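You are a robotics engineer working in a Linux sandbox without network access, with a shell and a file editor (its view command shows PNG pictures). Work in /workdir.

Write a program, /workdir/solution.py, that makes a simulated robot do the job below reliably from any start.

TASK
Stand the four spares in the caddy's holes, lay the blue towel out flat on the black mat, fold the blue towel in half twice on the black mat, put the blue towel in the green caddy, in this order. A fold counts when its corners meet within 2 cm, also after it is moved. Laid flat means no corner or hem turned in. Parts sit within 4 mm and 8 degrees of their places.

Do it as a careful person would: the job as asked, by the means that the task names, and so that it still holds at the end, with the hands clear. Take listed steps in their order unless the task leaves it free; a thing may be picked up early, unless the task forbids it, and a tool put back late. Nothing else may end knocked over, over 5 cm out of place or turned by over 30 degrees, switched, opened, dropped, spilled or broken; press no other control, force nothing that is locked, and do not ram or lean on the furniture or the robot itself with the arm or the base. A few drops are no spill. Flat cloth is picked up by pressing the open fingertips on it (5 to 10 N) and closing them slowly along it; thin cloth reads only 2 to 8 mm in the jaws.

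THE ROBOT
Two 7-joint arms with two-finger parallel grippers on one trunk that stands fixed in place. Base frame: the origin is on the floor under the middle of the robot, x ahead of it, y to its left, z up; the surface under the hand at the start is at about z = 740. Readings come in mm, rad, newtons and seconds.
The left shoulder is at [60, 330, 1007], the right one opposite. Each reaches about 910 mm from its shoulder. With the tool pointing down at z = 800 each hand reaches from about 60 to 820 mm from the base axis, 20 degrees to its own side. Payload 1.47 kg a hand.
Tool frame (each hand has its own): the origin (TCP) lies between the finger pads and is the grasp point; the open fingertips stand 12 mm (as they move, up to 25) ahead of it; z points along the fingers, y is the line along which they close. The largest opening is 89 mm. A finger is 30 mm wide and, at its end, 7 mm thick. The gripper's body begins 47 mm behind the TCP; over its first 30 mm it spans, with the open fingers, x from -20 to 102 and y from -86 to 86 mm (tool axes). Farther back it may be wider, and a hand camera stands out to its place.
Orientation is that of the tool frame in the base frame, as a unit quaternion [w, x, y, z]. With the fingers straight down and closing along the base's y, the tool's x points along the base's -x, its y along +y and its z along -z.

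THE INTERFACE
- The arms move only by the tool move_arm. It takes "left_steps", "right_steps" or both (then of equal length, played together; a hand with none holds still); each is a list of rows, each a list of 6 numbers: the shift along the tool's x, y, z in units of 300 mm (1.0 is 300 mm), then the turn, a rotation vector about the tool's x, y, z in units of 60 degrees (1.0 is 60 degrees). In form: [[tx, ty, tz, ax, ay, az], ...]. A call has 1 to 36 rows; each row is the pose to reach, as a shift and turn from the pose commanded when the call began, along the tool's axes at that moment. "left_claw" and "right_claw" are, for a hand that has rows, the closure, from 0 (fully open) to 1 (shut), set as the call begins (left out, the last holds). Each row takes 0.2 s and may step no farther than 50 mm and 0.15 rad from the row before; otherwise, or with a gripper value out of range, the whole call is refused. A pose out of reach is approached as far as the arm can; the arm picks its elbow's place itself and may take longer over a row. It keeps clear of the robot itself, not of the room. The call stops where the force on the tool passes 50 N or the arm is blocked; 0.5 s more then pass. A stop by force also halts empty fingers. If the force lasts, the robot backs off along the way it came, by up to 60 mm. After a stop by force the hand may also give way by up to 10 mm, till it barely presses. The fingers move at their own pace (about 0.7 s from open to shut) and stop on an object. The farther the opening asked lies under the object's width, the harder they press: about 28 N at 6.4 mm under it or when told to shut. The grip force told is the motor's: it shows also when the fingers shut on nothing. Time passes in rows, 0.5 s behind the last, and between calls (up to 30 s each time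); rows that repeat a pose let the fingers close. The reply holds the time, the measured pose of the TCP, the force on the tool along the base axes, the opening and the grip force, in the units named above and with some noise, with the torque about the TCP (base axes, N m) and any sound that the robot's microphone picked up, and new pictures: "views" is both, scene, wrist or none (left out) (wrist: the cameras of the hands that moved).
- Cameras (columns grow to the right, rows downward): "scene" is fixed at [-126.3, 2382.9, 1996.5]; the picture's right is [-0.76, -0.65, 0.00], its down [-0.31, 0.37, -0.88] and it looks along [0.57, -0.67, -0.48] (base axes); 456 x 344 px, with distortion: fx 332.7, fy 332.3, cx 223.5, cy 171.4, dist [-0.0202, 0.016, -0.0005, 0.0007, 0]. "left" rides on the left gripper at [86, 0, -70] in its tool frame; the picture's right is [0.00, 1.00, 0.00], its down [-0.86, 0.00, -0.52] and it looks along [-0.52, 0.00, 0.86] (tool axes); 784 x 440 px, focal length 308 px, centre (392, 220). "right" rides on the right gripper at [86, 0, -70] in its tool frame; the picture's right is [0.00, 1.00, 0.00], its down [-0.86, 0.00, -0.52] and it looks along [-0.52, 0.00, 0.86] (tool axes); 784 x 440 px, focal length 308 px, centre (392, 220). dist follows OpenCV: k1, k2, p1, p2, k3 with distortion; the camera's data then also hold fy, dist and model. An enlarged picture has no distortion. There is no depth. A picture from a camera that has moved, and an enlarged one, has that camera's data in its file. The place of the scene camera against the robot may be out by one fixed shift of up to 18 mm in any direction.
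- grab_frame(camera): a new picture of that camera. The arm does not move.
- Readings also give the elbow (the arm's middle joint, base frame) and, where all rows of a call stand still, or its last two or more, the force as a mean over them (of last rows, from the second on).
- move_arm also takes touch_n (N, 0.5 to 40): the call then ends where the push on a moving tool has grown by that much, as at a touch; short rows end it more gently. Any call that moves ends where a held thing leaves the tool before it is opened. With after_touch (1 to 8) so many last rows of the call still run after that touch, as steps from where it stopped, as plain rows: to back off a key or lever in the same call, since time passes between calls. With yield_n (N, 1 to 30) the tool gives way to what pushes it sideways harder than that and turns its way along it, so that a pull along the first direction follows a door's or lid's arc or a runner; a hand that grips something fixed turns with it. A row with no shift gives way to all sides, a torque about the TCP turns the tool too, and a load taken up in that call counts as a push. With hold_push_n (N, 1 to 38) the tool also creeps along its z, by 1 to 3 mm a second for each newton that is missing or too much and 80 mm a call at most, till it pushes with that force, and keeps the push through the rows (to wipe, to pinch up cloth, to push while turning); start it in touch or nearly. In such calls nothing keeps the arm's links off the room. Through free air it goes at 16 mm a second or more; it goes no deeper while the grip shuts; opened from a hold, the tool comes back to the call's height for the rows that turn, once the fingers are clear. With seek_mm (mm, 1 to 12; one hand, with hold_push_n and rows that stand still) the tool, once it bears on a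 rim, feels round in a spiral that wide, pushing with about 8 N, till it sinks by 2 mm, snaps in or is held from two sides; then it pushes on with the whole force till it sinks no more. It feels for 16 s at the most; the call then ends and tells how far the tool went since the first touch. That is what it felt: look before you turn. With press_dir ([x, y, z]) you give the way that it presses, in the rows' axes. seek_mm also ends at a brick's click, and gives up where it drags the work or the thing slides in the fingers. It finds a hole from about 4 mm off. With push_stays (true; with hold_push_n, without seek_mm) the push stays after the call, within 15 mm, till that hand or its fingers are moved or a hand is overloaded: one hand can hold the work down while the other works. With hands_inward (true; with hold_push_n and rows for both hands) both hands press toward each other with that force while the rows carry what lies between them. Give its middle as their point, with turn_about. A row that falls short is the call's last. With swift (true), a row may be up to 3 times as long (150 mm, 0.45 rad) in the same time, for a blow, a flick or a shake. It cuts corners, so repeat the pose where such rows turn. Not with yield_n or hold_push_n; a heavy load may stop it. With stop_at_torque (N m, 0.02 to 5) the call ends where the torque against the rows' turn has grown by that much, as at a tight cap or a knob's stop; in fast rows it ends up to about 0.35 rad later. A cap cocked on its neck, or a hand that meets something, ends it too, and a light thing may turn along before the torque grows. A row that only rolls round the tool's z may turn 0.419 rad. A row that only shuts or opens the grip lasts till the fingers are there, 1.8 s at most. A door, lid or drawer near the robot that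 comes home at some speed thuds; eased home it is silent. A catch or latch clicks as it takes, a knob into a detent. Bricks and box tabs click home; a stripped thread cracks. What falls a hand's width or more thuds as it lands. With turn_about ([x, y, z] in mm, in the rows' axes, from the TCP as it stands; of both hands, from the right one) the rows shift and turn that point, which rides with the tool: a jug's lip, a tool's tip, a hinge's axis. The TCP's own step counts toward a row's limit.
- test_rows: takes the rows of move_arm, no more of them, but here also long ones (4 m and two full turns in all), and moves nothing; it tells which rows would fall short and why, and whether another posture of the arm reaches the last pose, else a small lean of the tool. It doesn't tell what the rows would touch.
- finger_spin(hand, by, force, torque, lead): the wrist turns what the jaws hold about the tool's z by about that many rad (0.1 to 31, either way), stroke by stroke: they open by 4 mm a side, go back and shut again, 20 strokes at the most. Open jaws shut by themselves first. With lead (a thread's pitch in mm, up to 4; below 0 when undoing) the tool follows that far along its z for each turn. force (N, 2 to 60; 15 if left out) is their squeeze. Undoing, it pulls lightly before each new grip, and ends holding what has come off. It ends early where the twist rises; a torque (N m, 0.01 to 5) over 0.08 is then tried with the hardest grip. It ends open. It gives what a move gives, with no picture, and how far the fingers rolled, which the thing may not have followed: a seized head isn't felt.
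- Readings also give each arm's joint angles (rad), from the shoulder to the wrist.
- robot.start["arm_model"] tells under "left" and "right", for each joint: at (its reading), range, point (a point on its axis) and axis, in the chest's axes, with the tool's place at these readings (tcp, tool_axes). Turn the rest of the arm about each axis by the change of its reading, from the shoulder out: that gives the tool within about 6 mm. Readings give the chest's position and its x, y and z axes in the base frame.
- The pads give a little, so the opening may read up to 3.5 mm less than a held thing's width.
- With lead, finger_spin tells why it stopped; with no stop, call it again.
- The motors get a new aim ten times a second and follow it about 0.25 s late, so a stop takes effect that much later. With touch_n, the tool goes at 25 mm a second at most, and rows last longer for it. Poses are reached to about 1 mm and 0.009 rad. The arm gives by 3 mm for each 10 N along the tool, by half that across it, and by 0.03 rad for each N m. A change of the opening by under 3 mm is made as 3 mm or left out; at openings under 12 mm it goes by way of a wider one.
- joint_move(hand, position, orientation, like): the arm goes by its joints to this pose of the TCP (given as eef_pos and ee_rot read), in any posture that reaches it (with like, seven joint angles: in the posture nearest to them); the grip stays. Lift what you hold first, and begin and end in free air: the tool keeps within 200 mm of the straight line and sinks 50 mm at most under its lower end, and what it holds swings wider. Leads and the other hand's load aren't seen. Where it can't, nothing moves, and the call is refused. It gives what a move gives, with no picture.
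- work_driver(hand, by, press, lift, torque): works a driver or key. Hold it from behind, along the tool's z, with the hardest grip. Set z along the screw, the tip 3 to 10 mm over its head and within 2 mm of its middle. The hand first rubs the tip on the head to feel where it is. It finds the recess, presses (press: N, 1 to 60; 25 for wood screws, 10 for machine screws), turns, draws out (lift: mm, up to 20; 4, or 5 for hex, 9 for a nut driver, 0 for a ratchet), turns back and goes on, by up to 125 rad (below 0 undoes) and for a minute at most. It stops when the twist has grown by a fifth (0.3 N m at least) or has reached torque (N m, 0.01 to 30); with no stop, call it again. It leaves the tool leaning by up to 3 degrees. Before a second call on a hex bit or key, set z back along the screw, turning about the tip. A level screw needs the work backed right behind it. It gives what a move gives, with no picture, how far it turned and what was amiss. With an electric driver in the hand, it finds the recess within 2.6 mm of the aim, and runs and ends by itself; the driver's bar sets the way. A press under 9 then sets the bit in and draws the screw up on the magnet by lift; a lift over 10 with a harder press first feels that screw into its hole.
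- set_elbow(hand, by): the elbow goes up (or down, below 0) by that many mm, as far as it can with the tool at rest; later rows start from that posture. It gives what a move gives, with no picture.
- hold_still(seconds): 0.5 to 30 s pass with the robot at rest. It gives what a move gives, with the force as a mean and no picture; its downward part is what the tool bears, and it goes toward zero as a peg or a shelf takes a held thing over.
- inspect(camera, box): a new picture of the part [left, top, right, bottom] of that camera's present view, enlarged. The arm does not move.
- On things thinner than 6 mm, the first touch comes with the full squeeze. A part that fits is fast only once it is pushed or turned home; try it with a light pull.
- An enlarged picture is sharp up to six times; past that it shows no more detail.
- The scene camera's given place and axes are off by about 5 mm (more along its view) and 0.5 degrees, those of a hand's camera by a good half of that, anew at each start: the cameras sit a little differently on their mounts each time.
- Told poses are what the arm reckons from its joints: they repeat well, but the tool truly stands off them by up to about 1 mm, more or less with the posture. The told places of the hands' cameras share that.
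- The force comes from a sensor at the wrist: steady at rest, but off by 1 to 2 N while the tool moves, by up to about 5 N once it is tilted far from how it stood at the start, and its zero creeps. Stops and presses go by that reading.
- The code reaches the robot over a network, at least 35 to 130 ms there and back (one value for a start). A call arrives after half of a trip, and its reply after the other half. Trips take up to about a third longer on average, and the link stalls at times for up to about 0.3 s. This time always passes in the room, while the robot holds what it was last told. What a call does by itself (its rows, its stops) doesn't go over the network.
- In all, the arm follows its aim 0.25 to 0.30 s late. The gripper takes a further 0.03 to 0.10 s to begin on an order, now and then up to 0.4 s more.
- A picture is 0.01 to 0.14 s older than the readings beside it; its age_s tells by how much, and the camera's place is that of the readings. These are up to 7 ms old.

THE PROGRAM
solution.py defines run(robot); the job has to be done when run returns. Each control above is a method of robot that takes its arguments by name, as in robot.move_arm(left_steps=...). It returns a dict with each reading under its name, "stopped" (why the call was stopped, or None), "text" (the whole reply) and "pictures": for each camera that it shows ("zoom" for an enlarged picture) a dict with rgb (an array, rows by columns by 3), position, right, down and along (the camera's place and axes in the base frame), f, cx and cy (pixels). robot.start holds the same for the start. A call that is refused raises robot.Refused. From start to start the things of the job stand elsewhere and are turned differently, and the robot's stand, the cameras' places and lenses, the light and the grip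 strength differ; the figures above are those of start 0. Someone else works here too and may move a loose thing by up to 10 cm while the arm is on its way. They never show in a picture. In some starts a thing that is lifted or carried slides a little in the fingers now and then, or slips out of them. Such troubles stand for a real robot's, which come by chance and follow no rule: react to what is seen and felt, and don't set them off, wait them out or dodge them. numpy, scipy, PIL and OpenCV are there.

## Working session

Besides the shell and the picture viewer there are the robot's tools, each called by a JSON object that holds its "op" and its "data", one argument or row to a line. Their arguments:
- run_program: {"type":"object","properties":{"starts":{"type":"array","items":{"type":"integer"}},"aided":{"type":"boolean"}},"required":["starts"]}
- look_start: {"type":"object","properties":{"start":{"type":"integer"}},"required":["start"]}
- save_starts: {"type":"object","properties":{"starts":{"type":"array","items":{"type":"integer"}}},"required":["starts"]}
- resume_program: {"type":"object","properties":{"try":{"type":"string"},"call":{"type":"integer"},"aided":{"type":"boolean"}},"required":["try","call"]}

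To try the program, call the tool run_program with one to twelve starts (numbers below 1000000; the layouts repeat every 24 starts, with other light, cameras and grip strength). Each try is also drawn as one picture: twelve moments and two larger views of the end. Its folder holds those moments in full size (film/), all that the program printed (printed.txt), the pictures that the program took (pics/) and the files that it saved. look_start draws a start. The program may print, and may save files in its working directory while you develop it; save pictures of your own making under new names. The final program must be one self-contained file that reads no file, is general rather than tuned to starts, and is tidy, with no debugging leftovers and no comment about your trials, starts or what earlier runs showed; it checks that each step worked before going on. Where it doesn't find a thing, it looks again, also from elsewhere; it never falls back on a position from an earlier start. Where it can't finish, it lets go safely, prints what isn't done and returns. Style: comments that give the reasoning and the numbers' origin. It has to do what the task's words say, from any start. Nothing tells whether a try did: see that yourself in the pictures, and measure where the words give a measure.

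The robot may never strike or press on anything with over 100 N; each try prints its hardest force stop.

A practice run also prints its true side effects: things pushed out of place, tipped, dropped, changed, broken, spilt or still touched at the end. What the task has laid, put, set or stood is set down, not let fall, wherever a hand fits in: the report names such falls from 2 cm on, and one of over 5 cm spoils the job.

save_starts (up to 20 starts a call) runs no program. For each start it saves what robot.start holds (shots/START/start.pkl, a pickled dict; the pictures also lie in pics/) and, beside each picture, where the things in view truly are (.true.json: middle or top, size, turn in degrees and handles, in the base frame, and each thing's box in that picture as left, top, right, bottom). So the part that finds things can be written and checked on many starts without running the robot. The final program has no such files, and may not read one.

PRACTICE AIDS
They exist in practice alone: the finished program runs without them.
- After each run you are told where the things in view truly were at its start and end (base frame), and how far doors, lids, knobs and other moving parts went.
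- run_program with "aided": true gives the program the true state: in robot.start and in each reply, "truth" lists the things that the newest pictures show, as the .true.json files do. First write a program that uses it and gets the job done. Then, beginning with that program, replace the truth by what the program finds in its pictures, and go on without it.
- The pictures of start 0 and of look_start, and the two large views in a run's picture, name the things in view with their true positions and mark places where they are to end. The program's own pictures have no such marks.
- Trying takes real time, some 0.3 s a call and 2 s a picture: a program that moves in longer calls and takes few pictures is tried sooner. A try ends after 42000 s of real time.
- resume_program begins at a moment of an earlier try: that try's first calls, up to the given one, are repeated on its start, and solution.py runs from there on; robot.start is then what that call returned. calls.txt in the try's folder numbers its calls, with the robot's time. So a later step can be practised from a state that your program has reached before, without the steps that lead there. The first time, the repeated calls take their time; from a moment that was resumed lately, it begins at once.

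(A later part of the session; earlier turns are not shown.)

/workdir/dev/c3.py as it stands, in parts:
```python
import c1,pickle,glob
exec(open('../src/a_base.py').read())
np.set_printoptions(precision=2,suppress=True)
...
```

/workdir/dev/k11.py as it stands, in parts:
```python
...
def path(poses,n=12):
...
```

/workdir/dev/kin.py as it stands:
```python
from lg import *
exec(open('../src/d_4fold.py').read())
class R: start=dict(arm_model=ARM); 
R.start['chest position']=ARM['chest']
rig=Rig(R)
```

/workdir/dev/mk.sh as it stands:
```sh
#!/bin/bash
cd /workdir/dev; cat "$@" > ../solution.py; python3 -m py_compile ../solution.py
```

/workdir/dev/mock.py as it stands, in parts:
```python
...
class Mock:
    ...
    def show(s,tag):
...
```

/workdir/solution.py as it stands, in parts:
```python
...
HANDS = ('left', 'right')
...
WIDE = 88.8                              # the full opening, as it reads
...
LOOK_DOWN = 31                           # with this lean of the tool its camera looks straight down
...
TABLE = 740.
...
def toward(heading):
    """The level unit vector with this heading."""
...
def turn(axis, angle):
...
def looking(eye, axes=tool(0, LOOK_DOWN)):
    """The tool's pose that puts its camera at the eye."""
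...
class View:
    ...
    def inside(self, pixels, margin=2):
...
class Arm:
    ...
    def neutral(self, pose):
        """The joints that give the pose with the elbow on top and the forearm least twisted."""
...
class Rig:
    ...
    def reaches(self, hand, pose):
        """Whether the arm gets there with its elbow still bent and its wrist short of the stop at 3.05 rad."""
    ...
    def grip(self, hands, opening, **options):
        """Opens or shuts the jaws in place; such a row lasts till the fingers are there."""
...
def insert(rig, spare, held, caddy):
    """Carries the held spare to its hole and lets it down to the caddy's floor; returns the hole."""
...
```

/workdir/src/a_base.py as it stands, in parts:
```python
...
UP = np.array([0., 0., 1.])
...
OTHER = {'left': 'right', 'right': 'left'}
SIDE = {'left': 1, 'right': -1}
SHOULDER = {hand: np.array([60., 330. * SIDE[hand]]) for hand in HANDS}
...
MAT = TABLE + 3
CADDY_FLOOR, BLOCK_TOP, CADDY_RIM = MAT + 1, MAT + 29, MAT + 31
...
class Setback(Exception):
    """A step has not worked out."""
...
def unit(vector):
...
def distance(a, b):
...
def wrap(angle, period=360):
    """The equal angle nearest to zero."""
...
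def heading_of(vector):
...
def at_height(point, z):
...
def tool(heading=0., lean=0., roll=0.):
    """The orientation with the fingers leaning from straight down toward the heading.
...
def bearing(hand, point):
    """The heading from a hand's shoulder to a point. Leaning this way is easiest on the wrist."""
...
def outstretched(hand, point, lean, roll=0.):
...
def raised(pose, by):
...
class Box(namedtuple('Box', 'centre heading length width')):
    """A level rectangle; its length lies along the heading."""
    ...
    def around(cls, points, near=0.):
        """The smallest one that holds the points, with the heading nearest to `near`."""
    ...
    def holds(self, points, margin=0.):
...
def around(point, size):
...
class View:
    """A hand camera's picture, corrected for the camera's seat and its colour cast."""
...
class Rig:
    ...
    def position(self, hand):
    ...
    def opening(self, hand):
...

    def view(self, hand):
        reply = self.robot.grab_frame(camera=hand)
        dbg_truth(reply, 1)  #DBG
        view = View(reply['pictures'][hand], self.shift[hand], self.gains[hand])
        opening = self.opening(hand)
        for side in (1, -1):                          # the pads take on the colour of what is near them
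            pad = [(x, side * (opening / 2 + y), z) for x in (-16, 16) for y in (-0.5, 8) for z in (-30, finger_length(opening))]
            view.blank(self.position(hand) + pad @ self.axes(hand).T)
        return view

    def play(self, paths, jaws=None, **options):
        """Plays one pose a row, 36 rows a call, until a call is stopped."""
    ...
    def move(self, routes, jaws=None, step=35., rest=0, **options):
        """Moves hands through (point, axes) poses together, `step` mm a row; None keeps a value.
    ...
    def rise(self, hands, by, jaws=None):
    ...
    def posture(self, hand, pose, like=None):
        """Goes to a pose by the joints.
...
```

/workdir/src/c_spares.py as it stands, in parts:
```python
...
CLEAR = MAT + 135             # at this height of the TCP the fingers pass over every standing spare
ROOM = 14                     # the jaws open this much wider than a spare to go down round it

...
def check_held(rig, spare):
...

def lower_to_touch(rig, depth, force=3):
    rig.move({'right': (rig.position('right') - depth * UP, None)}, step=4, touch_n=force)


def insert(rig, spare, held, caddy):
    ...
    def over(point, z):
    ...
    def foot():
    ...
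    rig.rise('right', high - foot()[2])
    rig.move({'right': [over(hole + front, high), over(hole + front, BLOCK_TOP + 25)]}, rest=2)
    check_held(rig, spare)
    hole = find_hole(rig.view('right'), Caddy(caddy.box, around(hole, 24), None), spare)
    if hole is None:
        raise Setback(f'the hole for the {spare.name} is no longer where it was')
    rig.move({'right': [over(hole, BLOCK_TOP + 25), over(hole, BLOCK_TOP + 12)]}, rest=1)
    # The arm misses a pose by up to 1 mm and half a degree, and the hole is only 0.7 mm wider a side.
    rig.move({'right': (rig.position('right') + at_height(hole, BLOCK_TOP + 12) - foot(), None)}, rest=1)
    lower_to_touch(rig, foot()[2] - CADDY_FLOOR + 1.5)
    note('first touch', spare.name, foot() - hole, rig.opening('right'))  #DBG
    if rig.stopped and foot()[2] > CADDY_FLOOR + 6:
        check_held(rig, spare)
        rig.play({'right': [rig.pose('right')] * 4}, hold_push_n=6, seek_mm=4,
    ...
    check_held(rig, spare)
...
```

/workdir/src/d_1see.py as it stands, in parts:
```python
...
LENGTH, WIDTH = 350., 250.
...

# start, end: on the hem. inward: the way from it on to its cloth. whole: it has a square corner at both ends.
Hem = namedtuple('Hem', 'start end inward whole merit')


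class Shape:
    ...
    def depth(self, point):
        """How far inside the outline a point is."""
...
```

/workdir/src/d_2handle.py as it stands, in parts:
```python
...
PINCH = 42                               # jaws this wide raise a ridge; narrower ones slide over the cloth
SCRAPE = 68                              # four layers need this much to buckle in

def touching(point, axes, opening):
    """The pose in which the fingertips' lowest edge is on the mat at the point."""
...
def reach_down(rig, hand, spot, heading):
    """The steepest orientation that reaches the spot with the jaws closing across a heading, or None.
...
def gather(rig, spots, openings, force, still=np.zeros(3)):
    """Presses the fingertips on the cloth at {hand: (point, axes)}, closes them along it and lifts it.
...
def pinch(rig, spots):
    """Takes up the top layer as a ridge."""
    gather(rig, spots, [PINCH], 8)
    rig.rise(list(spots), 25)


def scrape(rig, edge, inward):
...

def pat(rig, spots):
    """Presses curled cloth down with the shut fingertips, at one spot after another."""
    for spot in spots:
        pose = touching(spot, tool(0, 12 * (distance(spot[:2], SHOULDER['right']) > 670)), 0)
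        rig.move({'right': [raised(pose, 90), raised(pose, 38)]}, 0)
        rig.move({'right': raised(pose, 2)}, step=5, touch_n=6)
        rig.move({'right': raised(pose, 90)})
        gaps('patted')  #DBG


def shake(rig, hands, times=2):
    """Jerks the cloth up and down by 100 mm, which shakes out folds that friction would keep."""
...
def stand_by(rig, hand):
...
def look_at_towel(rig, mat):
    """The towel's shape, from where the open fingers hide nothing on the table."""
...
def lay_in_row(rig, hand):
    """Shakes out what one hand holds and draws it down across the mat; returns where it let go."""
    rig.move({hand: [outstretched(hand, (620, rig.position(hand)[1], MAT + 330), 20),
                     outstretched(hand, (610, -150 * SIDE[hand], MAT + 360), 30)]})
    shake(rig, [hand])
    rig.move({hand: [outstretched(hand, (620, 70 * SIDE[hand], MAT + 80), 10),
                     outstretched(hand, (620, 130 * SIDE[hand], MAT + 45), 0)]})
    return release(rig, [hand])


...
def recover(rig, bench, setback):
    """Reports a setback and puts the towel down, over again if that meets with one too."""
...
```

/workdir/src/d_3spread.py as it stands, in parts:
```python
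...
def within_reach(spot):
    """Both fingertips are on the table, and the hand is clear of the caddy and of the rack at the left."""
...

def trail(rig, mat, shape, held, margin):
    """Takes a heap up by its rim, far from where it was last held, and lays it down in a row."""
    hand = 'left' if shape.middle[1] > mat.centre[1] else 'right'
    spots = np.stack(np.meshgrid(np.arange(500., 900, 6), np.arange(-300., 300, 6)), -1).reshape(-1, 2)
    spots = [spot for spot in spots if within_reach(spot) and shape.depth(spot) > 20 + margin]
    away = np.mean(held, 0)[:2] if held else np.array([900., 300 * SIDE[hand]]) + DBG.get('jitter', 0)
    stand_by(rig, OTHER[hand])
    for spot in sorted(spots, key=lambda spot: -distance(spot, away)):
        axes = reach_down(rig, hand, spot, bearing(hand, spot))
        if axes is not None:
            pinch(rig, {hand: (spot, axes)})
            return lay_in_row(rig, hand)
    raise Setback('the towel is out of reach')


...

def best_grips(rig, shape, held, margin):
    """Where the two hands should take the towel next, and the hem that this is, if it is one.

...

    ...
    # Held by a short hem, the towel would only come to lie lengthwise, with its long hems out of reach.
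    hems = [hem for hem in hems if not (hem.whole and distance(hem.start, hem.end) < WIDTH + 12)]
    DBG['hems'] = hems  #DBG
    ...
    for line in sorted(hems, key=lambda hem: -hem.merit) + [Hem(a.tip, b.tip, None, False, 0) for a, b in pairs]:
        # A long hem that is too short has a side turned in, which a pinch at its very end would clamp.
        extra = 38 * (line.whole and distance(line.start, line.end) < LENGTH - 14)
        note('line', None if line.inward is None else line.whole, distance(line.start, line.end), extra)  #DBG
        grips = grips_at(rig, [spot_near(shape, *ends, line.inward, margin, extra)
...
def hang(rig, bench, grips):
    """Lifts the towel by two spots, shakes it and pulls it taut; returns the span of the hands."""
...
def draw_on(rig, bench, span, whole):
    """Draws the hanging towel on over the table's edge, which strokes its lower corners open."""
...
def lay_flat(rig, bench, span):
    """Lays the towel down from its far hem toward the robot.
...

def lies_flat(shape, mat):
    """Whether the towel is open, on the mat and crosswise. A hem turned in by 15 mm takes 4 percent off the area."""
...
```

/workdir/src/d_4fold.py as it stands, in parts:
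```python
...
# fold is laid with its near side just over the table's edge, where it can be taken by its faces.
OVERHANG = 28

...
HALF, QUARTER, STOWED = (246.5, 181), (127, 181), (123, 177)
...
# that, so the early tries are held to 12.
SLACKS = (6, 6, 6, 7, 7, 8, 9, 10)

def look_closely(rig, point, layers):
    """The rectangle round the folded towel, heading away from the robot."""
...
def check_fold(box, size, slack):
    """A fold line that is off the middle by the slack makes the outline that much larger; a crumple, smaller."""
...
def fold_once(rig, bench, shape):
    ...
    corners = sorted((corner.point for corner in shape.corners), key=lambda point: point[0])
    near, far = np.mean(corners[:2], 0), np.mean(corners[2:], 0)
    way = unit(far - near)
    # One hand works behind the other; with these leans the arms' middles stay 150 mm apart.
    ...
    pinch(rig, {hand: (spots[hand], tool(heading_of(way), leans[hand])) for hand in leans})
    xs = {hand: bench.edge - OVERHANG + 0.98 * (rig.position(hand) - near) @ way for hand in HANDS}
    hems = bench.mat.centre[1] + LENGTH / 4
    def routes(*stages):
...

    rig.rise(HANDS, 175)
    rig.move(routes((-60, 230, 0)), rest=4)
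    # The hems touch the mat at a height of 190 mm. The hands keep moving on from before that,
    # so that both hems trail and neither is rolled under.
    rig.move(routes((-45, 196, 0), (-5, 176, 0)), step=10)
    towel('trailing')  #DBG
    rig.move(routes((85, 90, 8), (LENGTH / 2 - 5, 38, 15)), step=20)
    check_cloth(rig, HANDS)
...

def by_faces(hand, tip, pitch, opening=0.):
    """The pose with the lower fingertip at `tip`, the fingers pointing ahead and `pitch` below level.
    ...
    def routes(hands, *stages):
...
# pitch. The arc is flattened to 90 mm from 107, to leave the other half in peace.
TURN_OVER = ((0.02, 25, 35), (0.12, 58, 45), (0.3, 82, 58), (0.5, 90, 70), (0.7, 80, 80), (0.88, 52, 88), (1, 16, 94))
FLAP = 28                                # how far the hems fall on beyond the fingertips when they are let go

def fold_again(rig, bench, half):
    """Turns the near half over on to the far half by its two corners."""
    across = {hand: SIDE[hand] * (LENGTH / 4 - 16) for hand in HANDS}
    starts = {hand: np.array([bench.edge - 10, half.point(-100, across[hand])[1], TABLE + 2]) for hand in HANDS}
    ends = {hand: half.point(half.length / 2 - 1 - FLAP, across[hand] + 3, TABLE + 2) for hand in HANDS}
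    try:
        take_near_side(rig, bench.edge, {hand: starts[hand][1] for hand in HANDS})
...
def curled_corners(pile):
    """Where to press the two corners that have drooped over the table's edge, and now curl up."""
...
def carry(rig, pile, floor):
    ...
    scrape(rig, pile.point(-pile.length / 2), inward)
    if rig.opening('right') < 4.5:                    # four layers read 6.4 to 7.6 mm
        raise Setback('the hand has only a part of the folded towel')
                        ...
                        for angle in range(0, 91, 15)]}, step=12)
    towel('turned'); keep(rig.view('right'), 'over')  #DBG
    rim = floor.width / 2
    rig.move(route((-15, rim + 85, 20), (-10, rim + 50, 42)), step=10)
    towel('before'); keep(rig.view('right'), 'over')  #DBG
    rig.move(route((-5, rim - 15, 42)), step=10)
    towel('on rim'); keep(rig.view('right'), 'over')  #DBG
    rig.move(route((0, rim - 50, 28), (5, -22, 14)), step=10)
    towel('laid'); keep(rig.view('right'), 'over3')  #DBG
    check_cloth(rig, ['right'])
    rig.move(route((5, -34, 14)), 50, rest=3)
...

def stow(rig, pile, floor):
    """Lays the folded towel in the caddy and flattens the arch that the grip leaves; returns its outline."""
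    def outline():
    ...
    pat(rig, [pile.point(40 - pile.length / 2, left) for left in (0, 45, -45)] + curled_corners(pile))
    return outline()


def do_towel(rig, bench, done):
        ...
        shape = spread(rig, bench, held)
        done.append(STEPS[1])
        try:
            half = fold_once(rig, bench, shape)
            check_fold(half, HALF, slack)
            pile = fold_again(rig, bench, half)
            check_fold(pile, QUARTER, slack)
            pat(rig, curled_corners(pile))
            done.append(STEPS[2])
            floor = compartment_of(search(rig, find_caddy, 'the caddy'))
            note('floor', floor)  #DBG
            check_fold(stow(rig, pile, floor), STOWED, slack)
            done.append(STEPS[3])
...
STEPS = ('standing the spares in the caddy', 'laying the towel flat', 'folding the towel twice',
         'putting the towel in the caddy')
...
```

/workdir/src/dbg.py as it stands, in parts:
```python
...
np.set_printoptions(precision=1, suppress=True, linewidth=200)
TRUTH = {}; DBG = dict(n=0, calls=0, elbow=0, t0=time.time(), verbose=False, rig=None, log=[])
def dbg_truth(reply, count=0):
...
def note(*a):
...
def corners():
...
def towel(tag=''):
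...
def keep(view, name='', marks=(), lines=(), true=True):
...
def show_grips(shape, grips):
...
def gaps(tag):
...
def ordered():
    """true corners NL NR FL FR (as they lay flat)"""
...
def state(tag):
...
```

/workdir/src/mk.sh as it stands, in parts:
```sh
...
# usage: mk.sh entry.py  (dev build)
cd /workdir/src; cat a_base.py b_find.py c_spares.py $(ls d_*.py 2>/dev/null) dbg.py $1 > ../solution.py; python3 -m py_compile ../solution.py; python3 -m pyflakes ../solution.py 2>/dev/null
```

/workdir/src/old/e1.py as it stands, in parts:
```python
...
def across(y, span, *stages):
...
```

```bash
cd /workdir/src && grep -h " edge " ../runs/09[03]_*/notes.txt | awk '{printf "%s ", $4}'; echo; grep -h " floor " ../runs/09[03]_*/notes.txt | sed 's/.*centre=array//; s/np.float64//g' | cut -c1-60 | head -20; mv x1.py x2.py x3.py old/
python3 - <<'E'
import re
def sub(f, a, b):
    s=open(f).read(); assert s.count(a)==1, (f, a, s.count(a)); open(f,'w').write(s.replace(a,b))
# --- base: zoomed views
sub('a_base.py', '''    def view(self, hand):
        reply = self.robot.grab_frame(camera=hand)
        dbg_truth(reply, 1)  #DBG
        view = View(reply['pictures'][hand], self.shift[hand], self.gains[hand])
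''', '''    def view(self, hand, box=None):
        """A camera's picture, or the part of it in a box, enlarged."""
        reply = self.robot.inspect(camera=hand, box=box) if box else self.robot.grab_frame(camera=hand)
        dbg_truth(reply, 1)  #DBG
        view = View(reply['pictures']['zoom' if box else hand], self.shift[hand], self.gains[hand])
''')
# --- spares: probing
sub('c_spares.py', '''def lower_to_touch(rig, depth, force=3):
    rig.move({'right': (rig.position('right') - depth * UP, None)}, step=4, touch_n=force)
''', '''def lower_to_touch(rig, depth, step=4):
    rig.move({'right': (rig.position('right') - depth * UP, None)}, step=step, touch_n=3)
''')
sub('c_spares.py', '''    rig.move({'right': (rig.position('right') + at_height(hole, BLOCK_TOP + 12) - foot(), None)}, rest=1)
    lower_to_touch(rig, foot()[2] - CADDY_FLOOR + 1.5)
    note('first touch', spare.name, foot() - hole, rig.opening('right'))  #DBG
''', '''    # Rubbed round on the rim, a tall spare tilts in the jaws; so it is lifted between probes.
    for offset in PROBES:
        rig.move({'right': [(rig.position('right') + at_height(point, BLOCK_TOP + 3) - foot(), None)
                            for point in (foot(), hole[:2] + offset)]}, rest=1)
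        lower_to_touch(rig, 10, 1.5)
        note('probe', spare.name, offset, foot() - hole, bool(rig.stopped))  #DBG
        check_held(rig, spare)
        if not rig.stopped:
            lower_to_touch(rig, foot()[2] - CADDY_FLOOR + 1.5)
            break
    note('first touch', spare.name, foot() - hole, rig.opening('right'))  #DBG
''')
sub('c_spares.py', '''ROOM = 14 ''', '''PROBES = ((0, 0), (-1.2, 0.5), (1.2, 0.5), (0, 1.2), (-1.2, -0.7), (1.2, -0.7), (-2.4, 0), (2.4, 0), (0, -1.2), (0, 0))
ROOM = 14 ''')
# --- handling
sub('d_2handle.py', '''    gather(rig, spots, [PINCH], 8)
    rig.rise(list(spots), 25)
''', '''    gather(rig, spots, [PINCH], 8)
    # Far out, an arm can rise only by drawing back.
    rig.move({hand: (rig.position(hand) + [-25, 0, 25], None) for hand in spots})
''')
sub('d_2handle.py', '''def pat(rig, spots):
    """Presses curled cloth down with the shut fingertips, at one spot after another."""
    for spot in spots:
        pose = touching(spot, tool(0, 12 * (distance(spot[:2], SHOULDER['right']) > 670)), 0)
        rig.move({'right': [raised(pose, 90), raised(pose, 38)]}, 0)
        rig.move({'right': raised(pose, 2)}, step=5, touch_n=6)
        rig.move({'right': raised(pose, 90)})
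        gaps('patted')  #DBG
''', '''def press_on(rig, spot, force):
    """Brings the right hand's shut fingertips down on the cloth."""
    pose = touching(spot, tool(0, 12 * (distance(spot[:2], SHOULDER['right']) > 670)), 0)
    rig.move({'right': [raised(pose, 80), raised(pose, 38)]}, 0)
    rig.move({'right': raised(pose, 2)}, step=5, touch_n=force)


def pat(rig, spots):
    """Presses curled cloth down, at one spot after another."""
    for spot in spots:
        press_on(rig, spot, 6)
        rig.rise('right', 70)
        gaps('patted')  #DBG


def slide(rig, spot, shift):
    """Shifts the top layer alone: cloth slips on cloth more easily than on the fingers or the mat."""
    press_on(rig, spot, 3)
    push = dict(hold_push_n=3, press_dir=(rig.axes('right').T @ -UP).tolist())
    rig.play({'right': [rig.pose('right')] * 2}, **push)
    state('pressed %s' % shift[:2])  #DBG
    rig.move({'right': (rig.position('right') + at_height(shift, 0), None)}, step=4, **push)
    rig.rise('right', 70)
    state('slid')  #DBG


def turn_out(rig, hand, tip, outward):
    """Flips a small dog-ear over from behind and presses it flat; `tip` is the middle of its crease."""
    axes = tool(wrap(heading_of(outward) + 90, 180), 15)
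    # The ear is 13 mm high. The fingers get under its point, follow it up and over, and come down on its crease.
    route = [raised(touching(tip + out * outward - 9 * axes[:, 0], axes, 0), up)
             for out, up in ((-40, 90), (-40, 15), (-36, 4), (-14, 4), (-4, 13), (4, 8), (9, 7), (3, 12), (3, 0))]
    rig.posture(hand, raised(route[0], 20))
    rig.move({hand: route[:2]}, 0, rest=2)
    rig.move({hand: route[2:-1]}, step=4, touch_n=8)
    note('turn out', rig.stopped); towel('stroked')  #DBG
    rig.move({hand: route[-1]}, step=4, touch_n=6)
    rig.move({hand: raised(route[-1], 70)})
''')
sub('d_2handle.py', '''    rig.move({hand: [outstretched(hand, (620, rig.position(hand)[1], MAT + 330), 20),
                     outstretched(hand, (610, -150 * SIDE[hand], MAT + 360), 30)]})
    shake(rig, [hand])
    rig.move({hand: [outstretched(hand, (620, 70 * SIDE[hand], MAT + 80), 10),
                     outstretched(hand, (620, 130 * SIDE[hand], MAT + 45), 0)]})
''', '''    def over(x, outward, height, lean):
        return outstretched(hand, (x, outward * SIDE[hand] - 40, MAT + height), lean)

    rig.move({hand: [over(590, max(SIDE[hand] * (rig.position(hand)[1] + 40), -110), 330, 25), over(610, -110, 360, 30)]})
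    shake(rig, [hand])
    rig.move({hand: [over(620, 110, 80, 10), over(620, 170, 45, 0)]})
''')
sub('d_3spread.py', '''    hand = 'left' if shape.middle[1] > mat.centre[1] else 'right'
    spots = np.stack(np.meshgrid(np.arange(500., 900, 6), np.arange(-300., 300, 6)), -1).reshape(-1, 2)
    spots = [spot for spot in spots if within_reach(spot) and shape.depth(spot) > 20 + margin]
    away = np.mean(held, 0)[:2] if held else np.array([900., 300 * SIDE[hand]]) + DBG.get('jitter', 0)
    stand_by(rig, OTHER[hand])
    for spot in sorted(spots, key=lambda spot: -distance(spot, away)):
        axes = reach_down(rig, hand, spot, bearing(hand, spot))
        if axes is not None:
''', '''    spots = np.stack(np.meshgrid(np.arange(500., 900, 6), np.arange(-300., 300, 6)), -1).reshape(-1, 2)
    spots = [spot for spot in spots if within_reach(spot) and shape.depth(spot) > 20 + margin]
    away = np.mean(held, 0)[:2] if held else np.array([900., 300.])       # at first, away from the rack
    for spot in sorted(spots, key=lambda spot: -distance(spot, away)):
        hand = 'left' if spot[1] > -40 else 'right'
        axes = reach_down(rig, hand, spot, bearing(hand, spot))
        if axes is not None:
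            stand_by(rig, OTHER[hand])
''')
sub('d_3spread.py', 'def trail(rig, mat, shape, held, margin):', 'def trail(rig, shape, held, margin):')
s=open('d_3spread.py').read()
s=s[:s.index('def lies_flat')]+'''def lies_open(shape, mat):
    """Whether the towel is open, on the mat and crosswise. A hem turned in by 15 mm takes 4 percent off the area."""
    tips = [corner.tip for corner in shape.corners]
    return shape.area > 0.99 and len(tips) == 4 and mat.holds(tips, 5).all() and Box.around(tips).width > LENGTH - 20


def smooth_corners(rig, mat, shape):
    """Turns out the open towel's dog-ears, which laying it out again would not; returns its shape."""
    for _ in range(3):
        ears = [corner for corner in shape.corners if not corner.sharp and corner.gap < 20]
        if not ears or not lies_open(shape, mat):
            break
        outward = unit(np.sign(ears[0].tip - shape.middle) * [1, 1, 0])
        hand = 'left' if outward[1] > 0 else 'right'
        stand_by(rig, OTHER[hand])
        turn_out(rig, hand, ears[0].point - ears[0].gap * outward, outward)
        shape = look_at_towel(rig, mat)
        note('ears', [(int(c.angle), int(c.gap)) for c in shape.corners])  #DBG
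    return shape


def spread(rig, bench, held):
    """Lays the towel out again and again, each time by better spots, till it is flat; returns its shape."""
    misses, lays, shorts, laid = 0, 0, 0, False
    for _ in range(DBG.get('rounds', 40)):
        shape = look_at_towel(rig, bench.mat)
        note('area', shape.area * 100, TRUTH.get('blue towel', {}).get('lies_open', 0) * 100, [(int(c.angle), int(c.gap)) for c in shape.corners], 'real', time.time() - DBG['t0'])  #DBG
        DBG.setdefault('areas', []).append(int(shape.area * 100))  #DBG
        try:
            shape = smooth_corners(rig, bench.mat, shape)
            if lies_open(shape, bench.mat) and all(corner.sharp for corner in shape.corners):
                return shape
            # Cloth keeps its creases, so the same fault may come back each time. Then the towel is
            # hung by a diagonal instead of a hem, or else bunched up anew.
            margin, afresh = 4 * (misses % 4), not held or misses > 3 or lays > 11
            grips, line = (None, None) if afresh else best_grips(rig, shape, held, margin, shorts < 3)
            if grips is None:
                held, lays, shorts, laid = trail(rig, shape, held, margin), 0, 0, False
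            else:
                lays, shorts = lays + 1, shorts + 1 if line.short else 0
                show_grips(shape, grips)  #DBG
                span = hang(rig, bench, grips)
                # If laying it flat has just failed, it is turned over, to be taken by its other hem.
                whole = line.whole and span > LENGTH - 50
                laid = whole and not laid
                held = lay_flat(rig, bench, span) if laid else draw_on(rig, bench, span, whole)
            misses = 0
        except Setback as setback:
            held, misses = recover(rig, bench, setback) or held, misses + 1
    raise Setback('the towel would not lie flat')
'''
open('d_3spread.py','w').write(s)
sub('d_3spread.py','def best_grips(rig, shape, held, margin):','def best_grips(rig, shape, held, margin, by_hem):')
sub('d_3spread.py','if not (hem.whole and distance(hem.start, hem.end) < WIDTH + 12)]','if by_hem and not (hem.whole and distance(hem.start, hem.end) < WIDTH + 12)]')
sub('d_3spread.py','''        # A long hem that is too short has a side turned in, which a pinch at its very end would clamp.
        extra = 38 * (line.whole and distance(line.start, line.end) < LENGTH - 14)
''','''        extra = 38 * line.short                       # a pinch at the very end would clamp the turned-in side
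''')
sub('d_1see.py','''# start, end: on the hem. inward: the way from it on to its cloth. whole: it has a square corner at both ends.
Hem = namedtuple('Hem', 'start end inward whole merit')
''','''class Hem(namedtuple('Hem', 'start end inward whole merit')):
    """A stretch of hem. inward: the way from it on to its cloth. whole: it has a square corner at both ends."""

    @property
    def short(self):
        """Whether it is a long hem with a side of the towel turned in."""
        return self.whole and distance(self.start, self.end) < LENGTH - 14
''')
E
grep -h -A3 "SETBACK the \(left\|right\) hand has no" ../runs/090_start{26,32}/notes.txt | cut -c1-160 | head -40; cat ../runs/090_start33/printed.txt; grep -v TOWEL ../runs/090_start33/notes.txt | tail -8 | cut -c1-400
```

```text
480.0 481.0 482.0 481.0 480.0 481.0 479.0 479.0 482.0 479.0 483.0 480.0 the 
([ 645.8, -401.8,  743. ]), heading=0.11013557761907578, len
([ 646.3, -402.1,  743. ]), heading=-0.003204345703125, leng
([ 647.4, -406.3,  743. ]), heading=-0.11779022216796875, le
([ 646.8, -401.9,  743. ]), heading=-0.11795806884765625, le
([ 647.8, -401.2,  743. ]), heading=0.3190983533859253, leng
([ 644.4, -404.9,  743. ]), heading=-0.0606689453125, length
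([ 644.3, -404. ,  743. ]), heading=-0.009613037109375, leng
([ 645.1, -402.7,  743. ]), heading=0.29371291399002075, len
([ 648.1, -403.5,  743. ]), heading=0.17343349754810333, len
([ 644.4, -404.8,  743. ]), heading=-0.5440826416015625, len
([ 642.3, -405.1,  743. ]), heading=-0.055389404296875, leng
([ 647.3, -402.4,  743. ]), heading=-0.05635833740234375, le
([ 647.9, -405.8,  743. ]), heading=-0.1419677734375, length
([ 648.1, -406.3,  743. ]), heading=0.03002515807747841, len
([ 646.6, -401.8,  743. ]), heading=0.23292967677116394, len
([ 643.5, -404.5,  743. ]), heading=0.26870444416999817, len
([ 649.9, -403.5,  743. ]), heading=0.381413996219635, lengt
([ 646.5, -405.3,  743. ]), heading=-0.06557464599609375, le
([ 646.7, -402.8,  743. ]), heading=0.21818503737449646, len
([ 646.5, -402.3,  743. ]), heading=0.06123141571879387, len
Trying again: the left hand did not reach [ 589.   56. 1113.].
Trying again: the left hand did not reach [709.  29. 788.].
Trying again: the left hand did not reach [709.  30. 788.].
Trying again: the left hand did not reach [709.  30. 788.].
261 SETBACK the left arm was stopped (stopped (right hand): the held thing left the tool; the commanded pose is now the measured one)
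261 [24, 32, 35] None []
261 real 522.1
254 #145 SETBACK the left hand did not reach [ 589.   56. 1113.]
256 #146 SHORT left [ 584.9   22.5 1026.9] [-0.02, 1.29, 2.01, 1.0, -1.57, 2.16, -3.06] ([(array([ 584.9,   22.5, 1026.9]), [-0.0, 1.3, 2.0, 1.0, -1.6, 2.2, -3.1]), (array([ 612.8, -113.7, 1055.8]), [0.5, 0.3, -0.1, 1.5, -0.0, 1.2, 1.8])], ['left hand out of reach, approached as far as the arm can: row 1 (row 1: joint 7 at its end (1 is at the shoulder); short by 14.0 mm and 0.105 rad)'])
256 #146 SETBACK2 the left hand did not reach [709.  29. 788.]
257 #147 SHORT left [ 585.1   22.5 1027. ] [-0.02, 1.29, 2.01, 1.0, -1.57, 2.16, -3.06] ([(array([ 585.1,   22.5, 1027. ]), [-0.0, 1.3, 2.0, 1.0, -1.6, 2.2, -3.1]), (array([ 607.9, -112.5, 1067.6]), [0.5, 0.3, -0.1, 1.5, -0.0, 1.3, 1.8])], ['left hand out of reach, approached as far as the arm can: row 1 (row 1: joint 7 at its end (1 is at the shoulder); short by 17.0 mm and 0.122 rad)'])
257 #147 SETBACK2 the left hand did not reach [709.  30. 788.]
258 #148 SHORT left [ 585.    22.5 1026.9] [-0.02, 1.29, 2.01, 1.0, -1.57, 2.16, -3.06] ([(array([ 585. ,   22.5, 1026.9]), [-0.0, 1.3, 2.0, 1.0, -1.6, 2.2, -3.1]), (array([ 603.7, -112.8, 1076.2]), [0.5, 0.2, -0.1, 1.5, -0.0, 1.3, 1.8])], ['left hand out of reach, approached as far as the arm can: row 1 (row 1: joint 7 at its end (1 is at the shoulder); short by 17.0 mm and 0.122 rad)'])
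258 #148 SETBACK2 the left hand did not reach [709.  30. 788.]
261 #149 POSTURE left [ 440.  310. 1100.] [0.05, -0.68, 0.0, 2.41, 0.0, 0.98, 0.0] [-0.15, -0.18, 0.4, 2.07, 0.41, 1.25, -1.67] [57.0, 309.0, 1304.1]
```

```bash
cd /workdir/src && python3 - <<'E'
import re
def sub(f, a, b):
    s=open(f).read(); assert s.count(a)==1, (f, a, s.count(a)); open(f,'w').write(s.replace(a,b))
s=open('d_3spread.py').read()
a=s.index("        shape = look_at_towel(rig, bench.mat)\n        note('area'"); b=s.index("        try:\n            shape = smooth_corners")
blk=s[a:b]
s=s[:a]+"        try:\n"+''.join('    '+l+'\n' for l in blk.splitlines())+s[b+len("        try:\n"):]
open('d_3spread.py','w').write(s)
sub('d_2handle.py','SCRAPE = 68                              # four layers need this much to buckle in','SCRAPE = 38                              # a deeper bite would draw the layers apart like stairs')
f='d_4fold.py'
sub(f,'OVERHANG = 28','OVERHANG = 27\nSHORT = 24')
sub(f,"    near, far = np.mean(corners[:2], 0), np.mean(corners[2:], 0)\n","    near, far = (np.mean(pair, 0) + [0, SHORT / 2 + 1, 0] for pair in (corners[:2], corners[2:]))\n")
sub(f,'''    rig.rise(HANDS, 175)
    rig.move(routes((-60, 230, 0)), rest=4)
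''','''    rig.move(routes((hems - near[1], 110, 0), (-20, 205, 0), (-78, 228, 0)), rest=4)
''')
sub(f,"routes((-45, 196, 0), (-5, 176, 0))","routes((-68, 206, 0), (-5, 168, 0))")
sub(f,"(LENGTH / 2 - 5, 38, 15)","(LENGTH / 2, 38, 15)")
sub(f,"0.98 * (rig.position(hand) - near) @ way","0.98 * (rig.position(hand) + [25, 0, 0] - near) @ way")
sub(f,'def by_faces(','''def close_up(rig, frame, name=''):
    """An enlarged picture of a corner, slanting in from outside so that the edges of the layers show."""
    axes = tool(frame.heading + 45, LOOK_DOWN - 20)
    eye = frame.point(-12, -12) + 220 * turn(toward(frame.heading + 135), 20) @ UP
    rig.posture('right', looking(eye, axes))
    rig.grip('right', WIDE)
    view = rig.view('right', [262, 147, 522, 293])
    keep(view, name); state(name); DBG['log'][-1][4]['frame'] = tuple(frame)  #DBG
    return view


def frame_at(box, ahead=0.):
    return Box(box.point(box.length / 2 + ahead, box.width / 2), box.heading, 0, 0)


def match_hems(rig, bench, half):
    far, near = frame_at(half), frame_at(half, -200)
    close_up(rig, far, 'far0')
    c = ordered()
    pat(rig, [c[k] + [-12, -8, 0] for k in (3, 2) if c[k, 2] > MAT + 8])
    close_up(rig, near, 'near1')
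    close_up(rig, far, 'far1')
    c = ordered()
    hem = lambda a, b: c[a] + 0.22 * (c[b] - c[a])
    slide(rig, np.array([bench.edge + 45, hem(0, 2)[1] - 15, 0]), np.array([min(c[3, 0] - c[2, 0], 0) - 3, hem(1, 3)[1] - hem(0, 2)[1] - 1, 0]))
    close_up(rig, far, 'far2')
    for _ in range(2):
        c = ordered(); d = at_height(c[3] - c[2], 0)
        if np.linalg.norm(d) < 5: break
        slide(rig, c[2] + [-22, -14, 0], d + 2 * unit(d))
        close_up(rig, far, 'far3')
    half = look_closely(rig, half.centre, 2)
    return half, ordered()[2:].mean(0)


def match_top(rig, pile, name):
    frame = frame_at(pile)
    close_up(rig, frame, name + '0')
    c = ordered(); d = at_height(c[[0, 2, 3]].mean(0) - c[1], 0)
    if np.linalg.norm(d) > 7:
        slide(rig, Box(c[1], pile.heading, 0, 0).point(-18, -18), d + 2 * unit(d))
        close_up(rig, frame, name + '1')
    gaps(name)


def by_faces(''')
sub(f,'def fold_again(rig, bench, half):','def fold_again(rig, bench, half, corner):')
sub(f,'''    across = {hand: SIDE[hand] * (LENGTH / 4 - 16) for hand in HANDS}
    starts = {hand: np.array([bench.edge - 10, half.point(-100, across[hand])[1], TABLE + 2]) for hand in HANDS}
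    ends = {hand: half.point(half.length / 2 - 1 - FLAP, across[hand] + 3, TABLE + 2) for hand in HANDS}
''','''    inside = {'left': 14, 'right': LENGTH / 2 - 18}
    hem = ordered()[:2, 1].mean()
    starts = {hand: np.array([bench.edge - 12, hem - inside[hand], TABLE + 2]) for hand in HANDS}
    flap = bench.edge + WIDTH - corner[0]
    ends = {hand: Box(corner, half.heading, 0, 0).point(-2 - flap, -inside[hand], TABLE + 2) for hand in HANDS}
    note('ends', ends, starts, half)  #DBG
''')
sub(f,"((0.02, 25, 35), (0.12, 58, 45), (0.3, 82, 58), (0.5, 90, 70), (0.7, 80, 80)","((0.04, 22, 35), (0.17, 53, 45), (0.34, 77, 58), (0.52, 86, 70), (0.7, 78, 80)")
sub(f,"< 4.5:                    # four layers read 6.4 to 7.6 mm","< 2:")
sub(f,"    return outline()\n","    pile = outline(); match_top(rig, pile, 'caddy')\n    return pile\n")
sub(f,'''            check_fold(half, HALF, slack)
            pile = fold_again(rig, bench, half)
            check_fold(pile, QUARTER, slack)
            pat(rig, curled_corners(pile))
''','''            pile = fold_again(rig, bench, *match_hems(rig, bench, half))
            pat(rig, curled_corners(pile))
            match_top(rig, pile, 'pile')
''')
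sub(f,"check_fold(stow(rig, pile, floor), STOWED, slack)","stow(rig, pile, floor)")
sub(f,"SLACKS = (6, 6, 6, 7, 7, 8, 9, 10)","SLACKS = (6,)")
sub(f,"        done.append(STEPS[1])\n","        done.append(STEPS[1])\n        DBG.pop('order', 0); state('flat')  #DBG\n")
sub(f,"    towel('turned'); keep(rig.view('right'), 'over')  #DBG\n","    state('turned')  #DBG\n")
sub(f,"    towel('before'); keep(rig.view('right'), 'over')  #DBG\n","    state('before')  #DBG\n")
sub(f,"    towel('on rim'); keep(rig.view('right'), 'over')  #DBG\n","    state('on rim')  #DBG\n")
sub(f,"    towel('laid'); keep(rig.view('right'), 'over3')  #DBG\n","    state('laid')  #DBG\n")
sub('dbg.py',"DBG = dict(n=0,","DBG = dict(rounds=18, n=0,")
E
./mk.sh none.py; grep -n "truth" ../runs/093_start41/solution.py | head -5; python3 - <<'E'
import sys; sys.path.insert(0,'/workdir/dev')
import os; os.chdir('/workdir/dev')
from kin import *
for p,h in (((712,15),0),((730,30),5),((510,10),0),((560,-345),90)):
    frame=Box(at_height(p,MAT),h,0,0)
    axes = tool(frame.heading + 45, LOOK_DOWN - 20)
    eye = frame.point(-12, -12) + 220 * turn(toward(frame.heading + 135), 20) @ UP
    P=looking(eye,axes); print(eye,P[0],axes@[-.515,0,.857],rig.reaches('right',P),rig.arms['right'].neutral(P).round(2))
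E
```

```text
328:        dbg_truth(reply, 1)  #DBG
1787:def dbg_truth(reply, count=0):
1789:    for t in reply.get('truth', None) or []:
1792:    DBG['rig'] = rig; DBG['calls'] += 1; dbg_truth(rig.reply)
1822:    r = robot.inspect(camera='scene', box=[int(u[0] - k * 1.3), int(u[1] - k), int(min(456, u[0] + k * 1.3)), int(u[1] + k)]); dbg_truth(r, 1); keep(View(r['pictures']['zoom']), name); towel(name)
[753.2  56.2 949.7] [703.    6.  864.6] [-0.2 -0.2 -0.9] True [ 0.5  0.9  0.   1.1  0.1  1.  -0.3]
[767.5  74.6 949.7] [721.8  20.2 864.6] [-0.2 -0.3 -0.9] True [ 0.5  1.   0.   0.8  0.1  1.1 -0.4]
[551.2  51.2 949.7] [501.    1.  864.6] [-0.2 -0.2 -0.9] True [ 0.6  0.3  0.   2.1  0.1  0.6 -0.2]
[ 518.8 -303.8  949.7] [ 569.  -354.   864.6] [ 0.2 -0.2 -0.9] True [-0.1  0.3  0.   1.9  0.1  1.1 -2.5]
```

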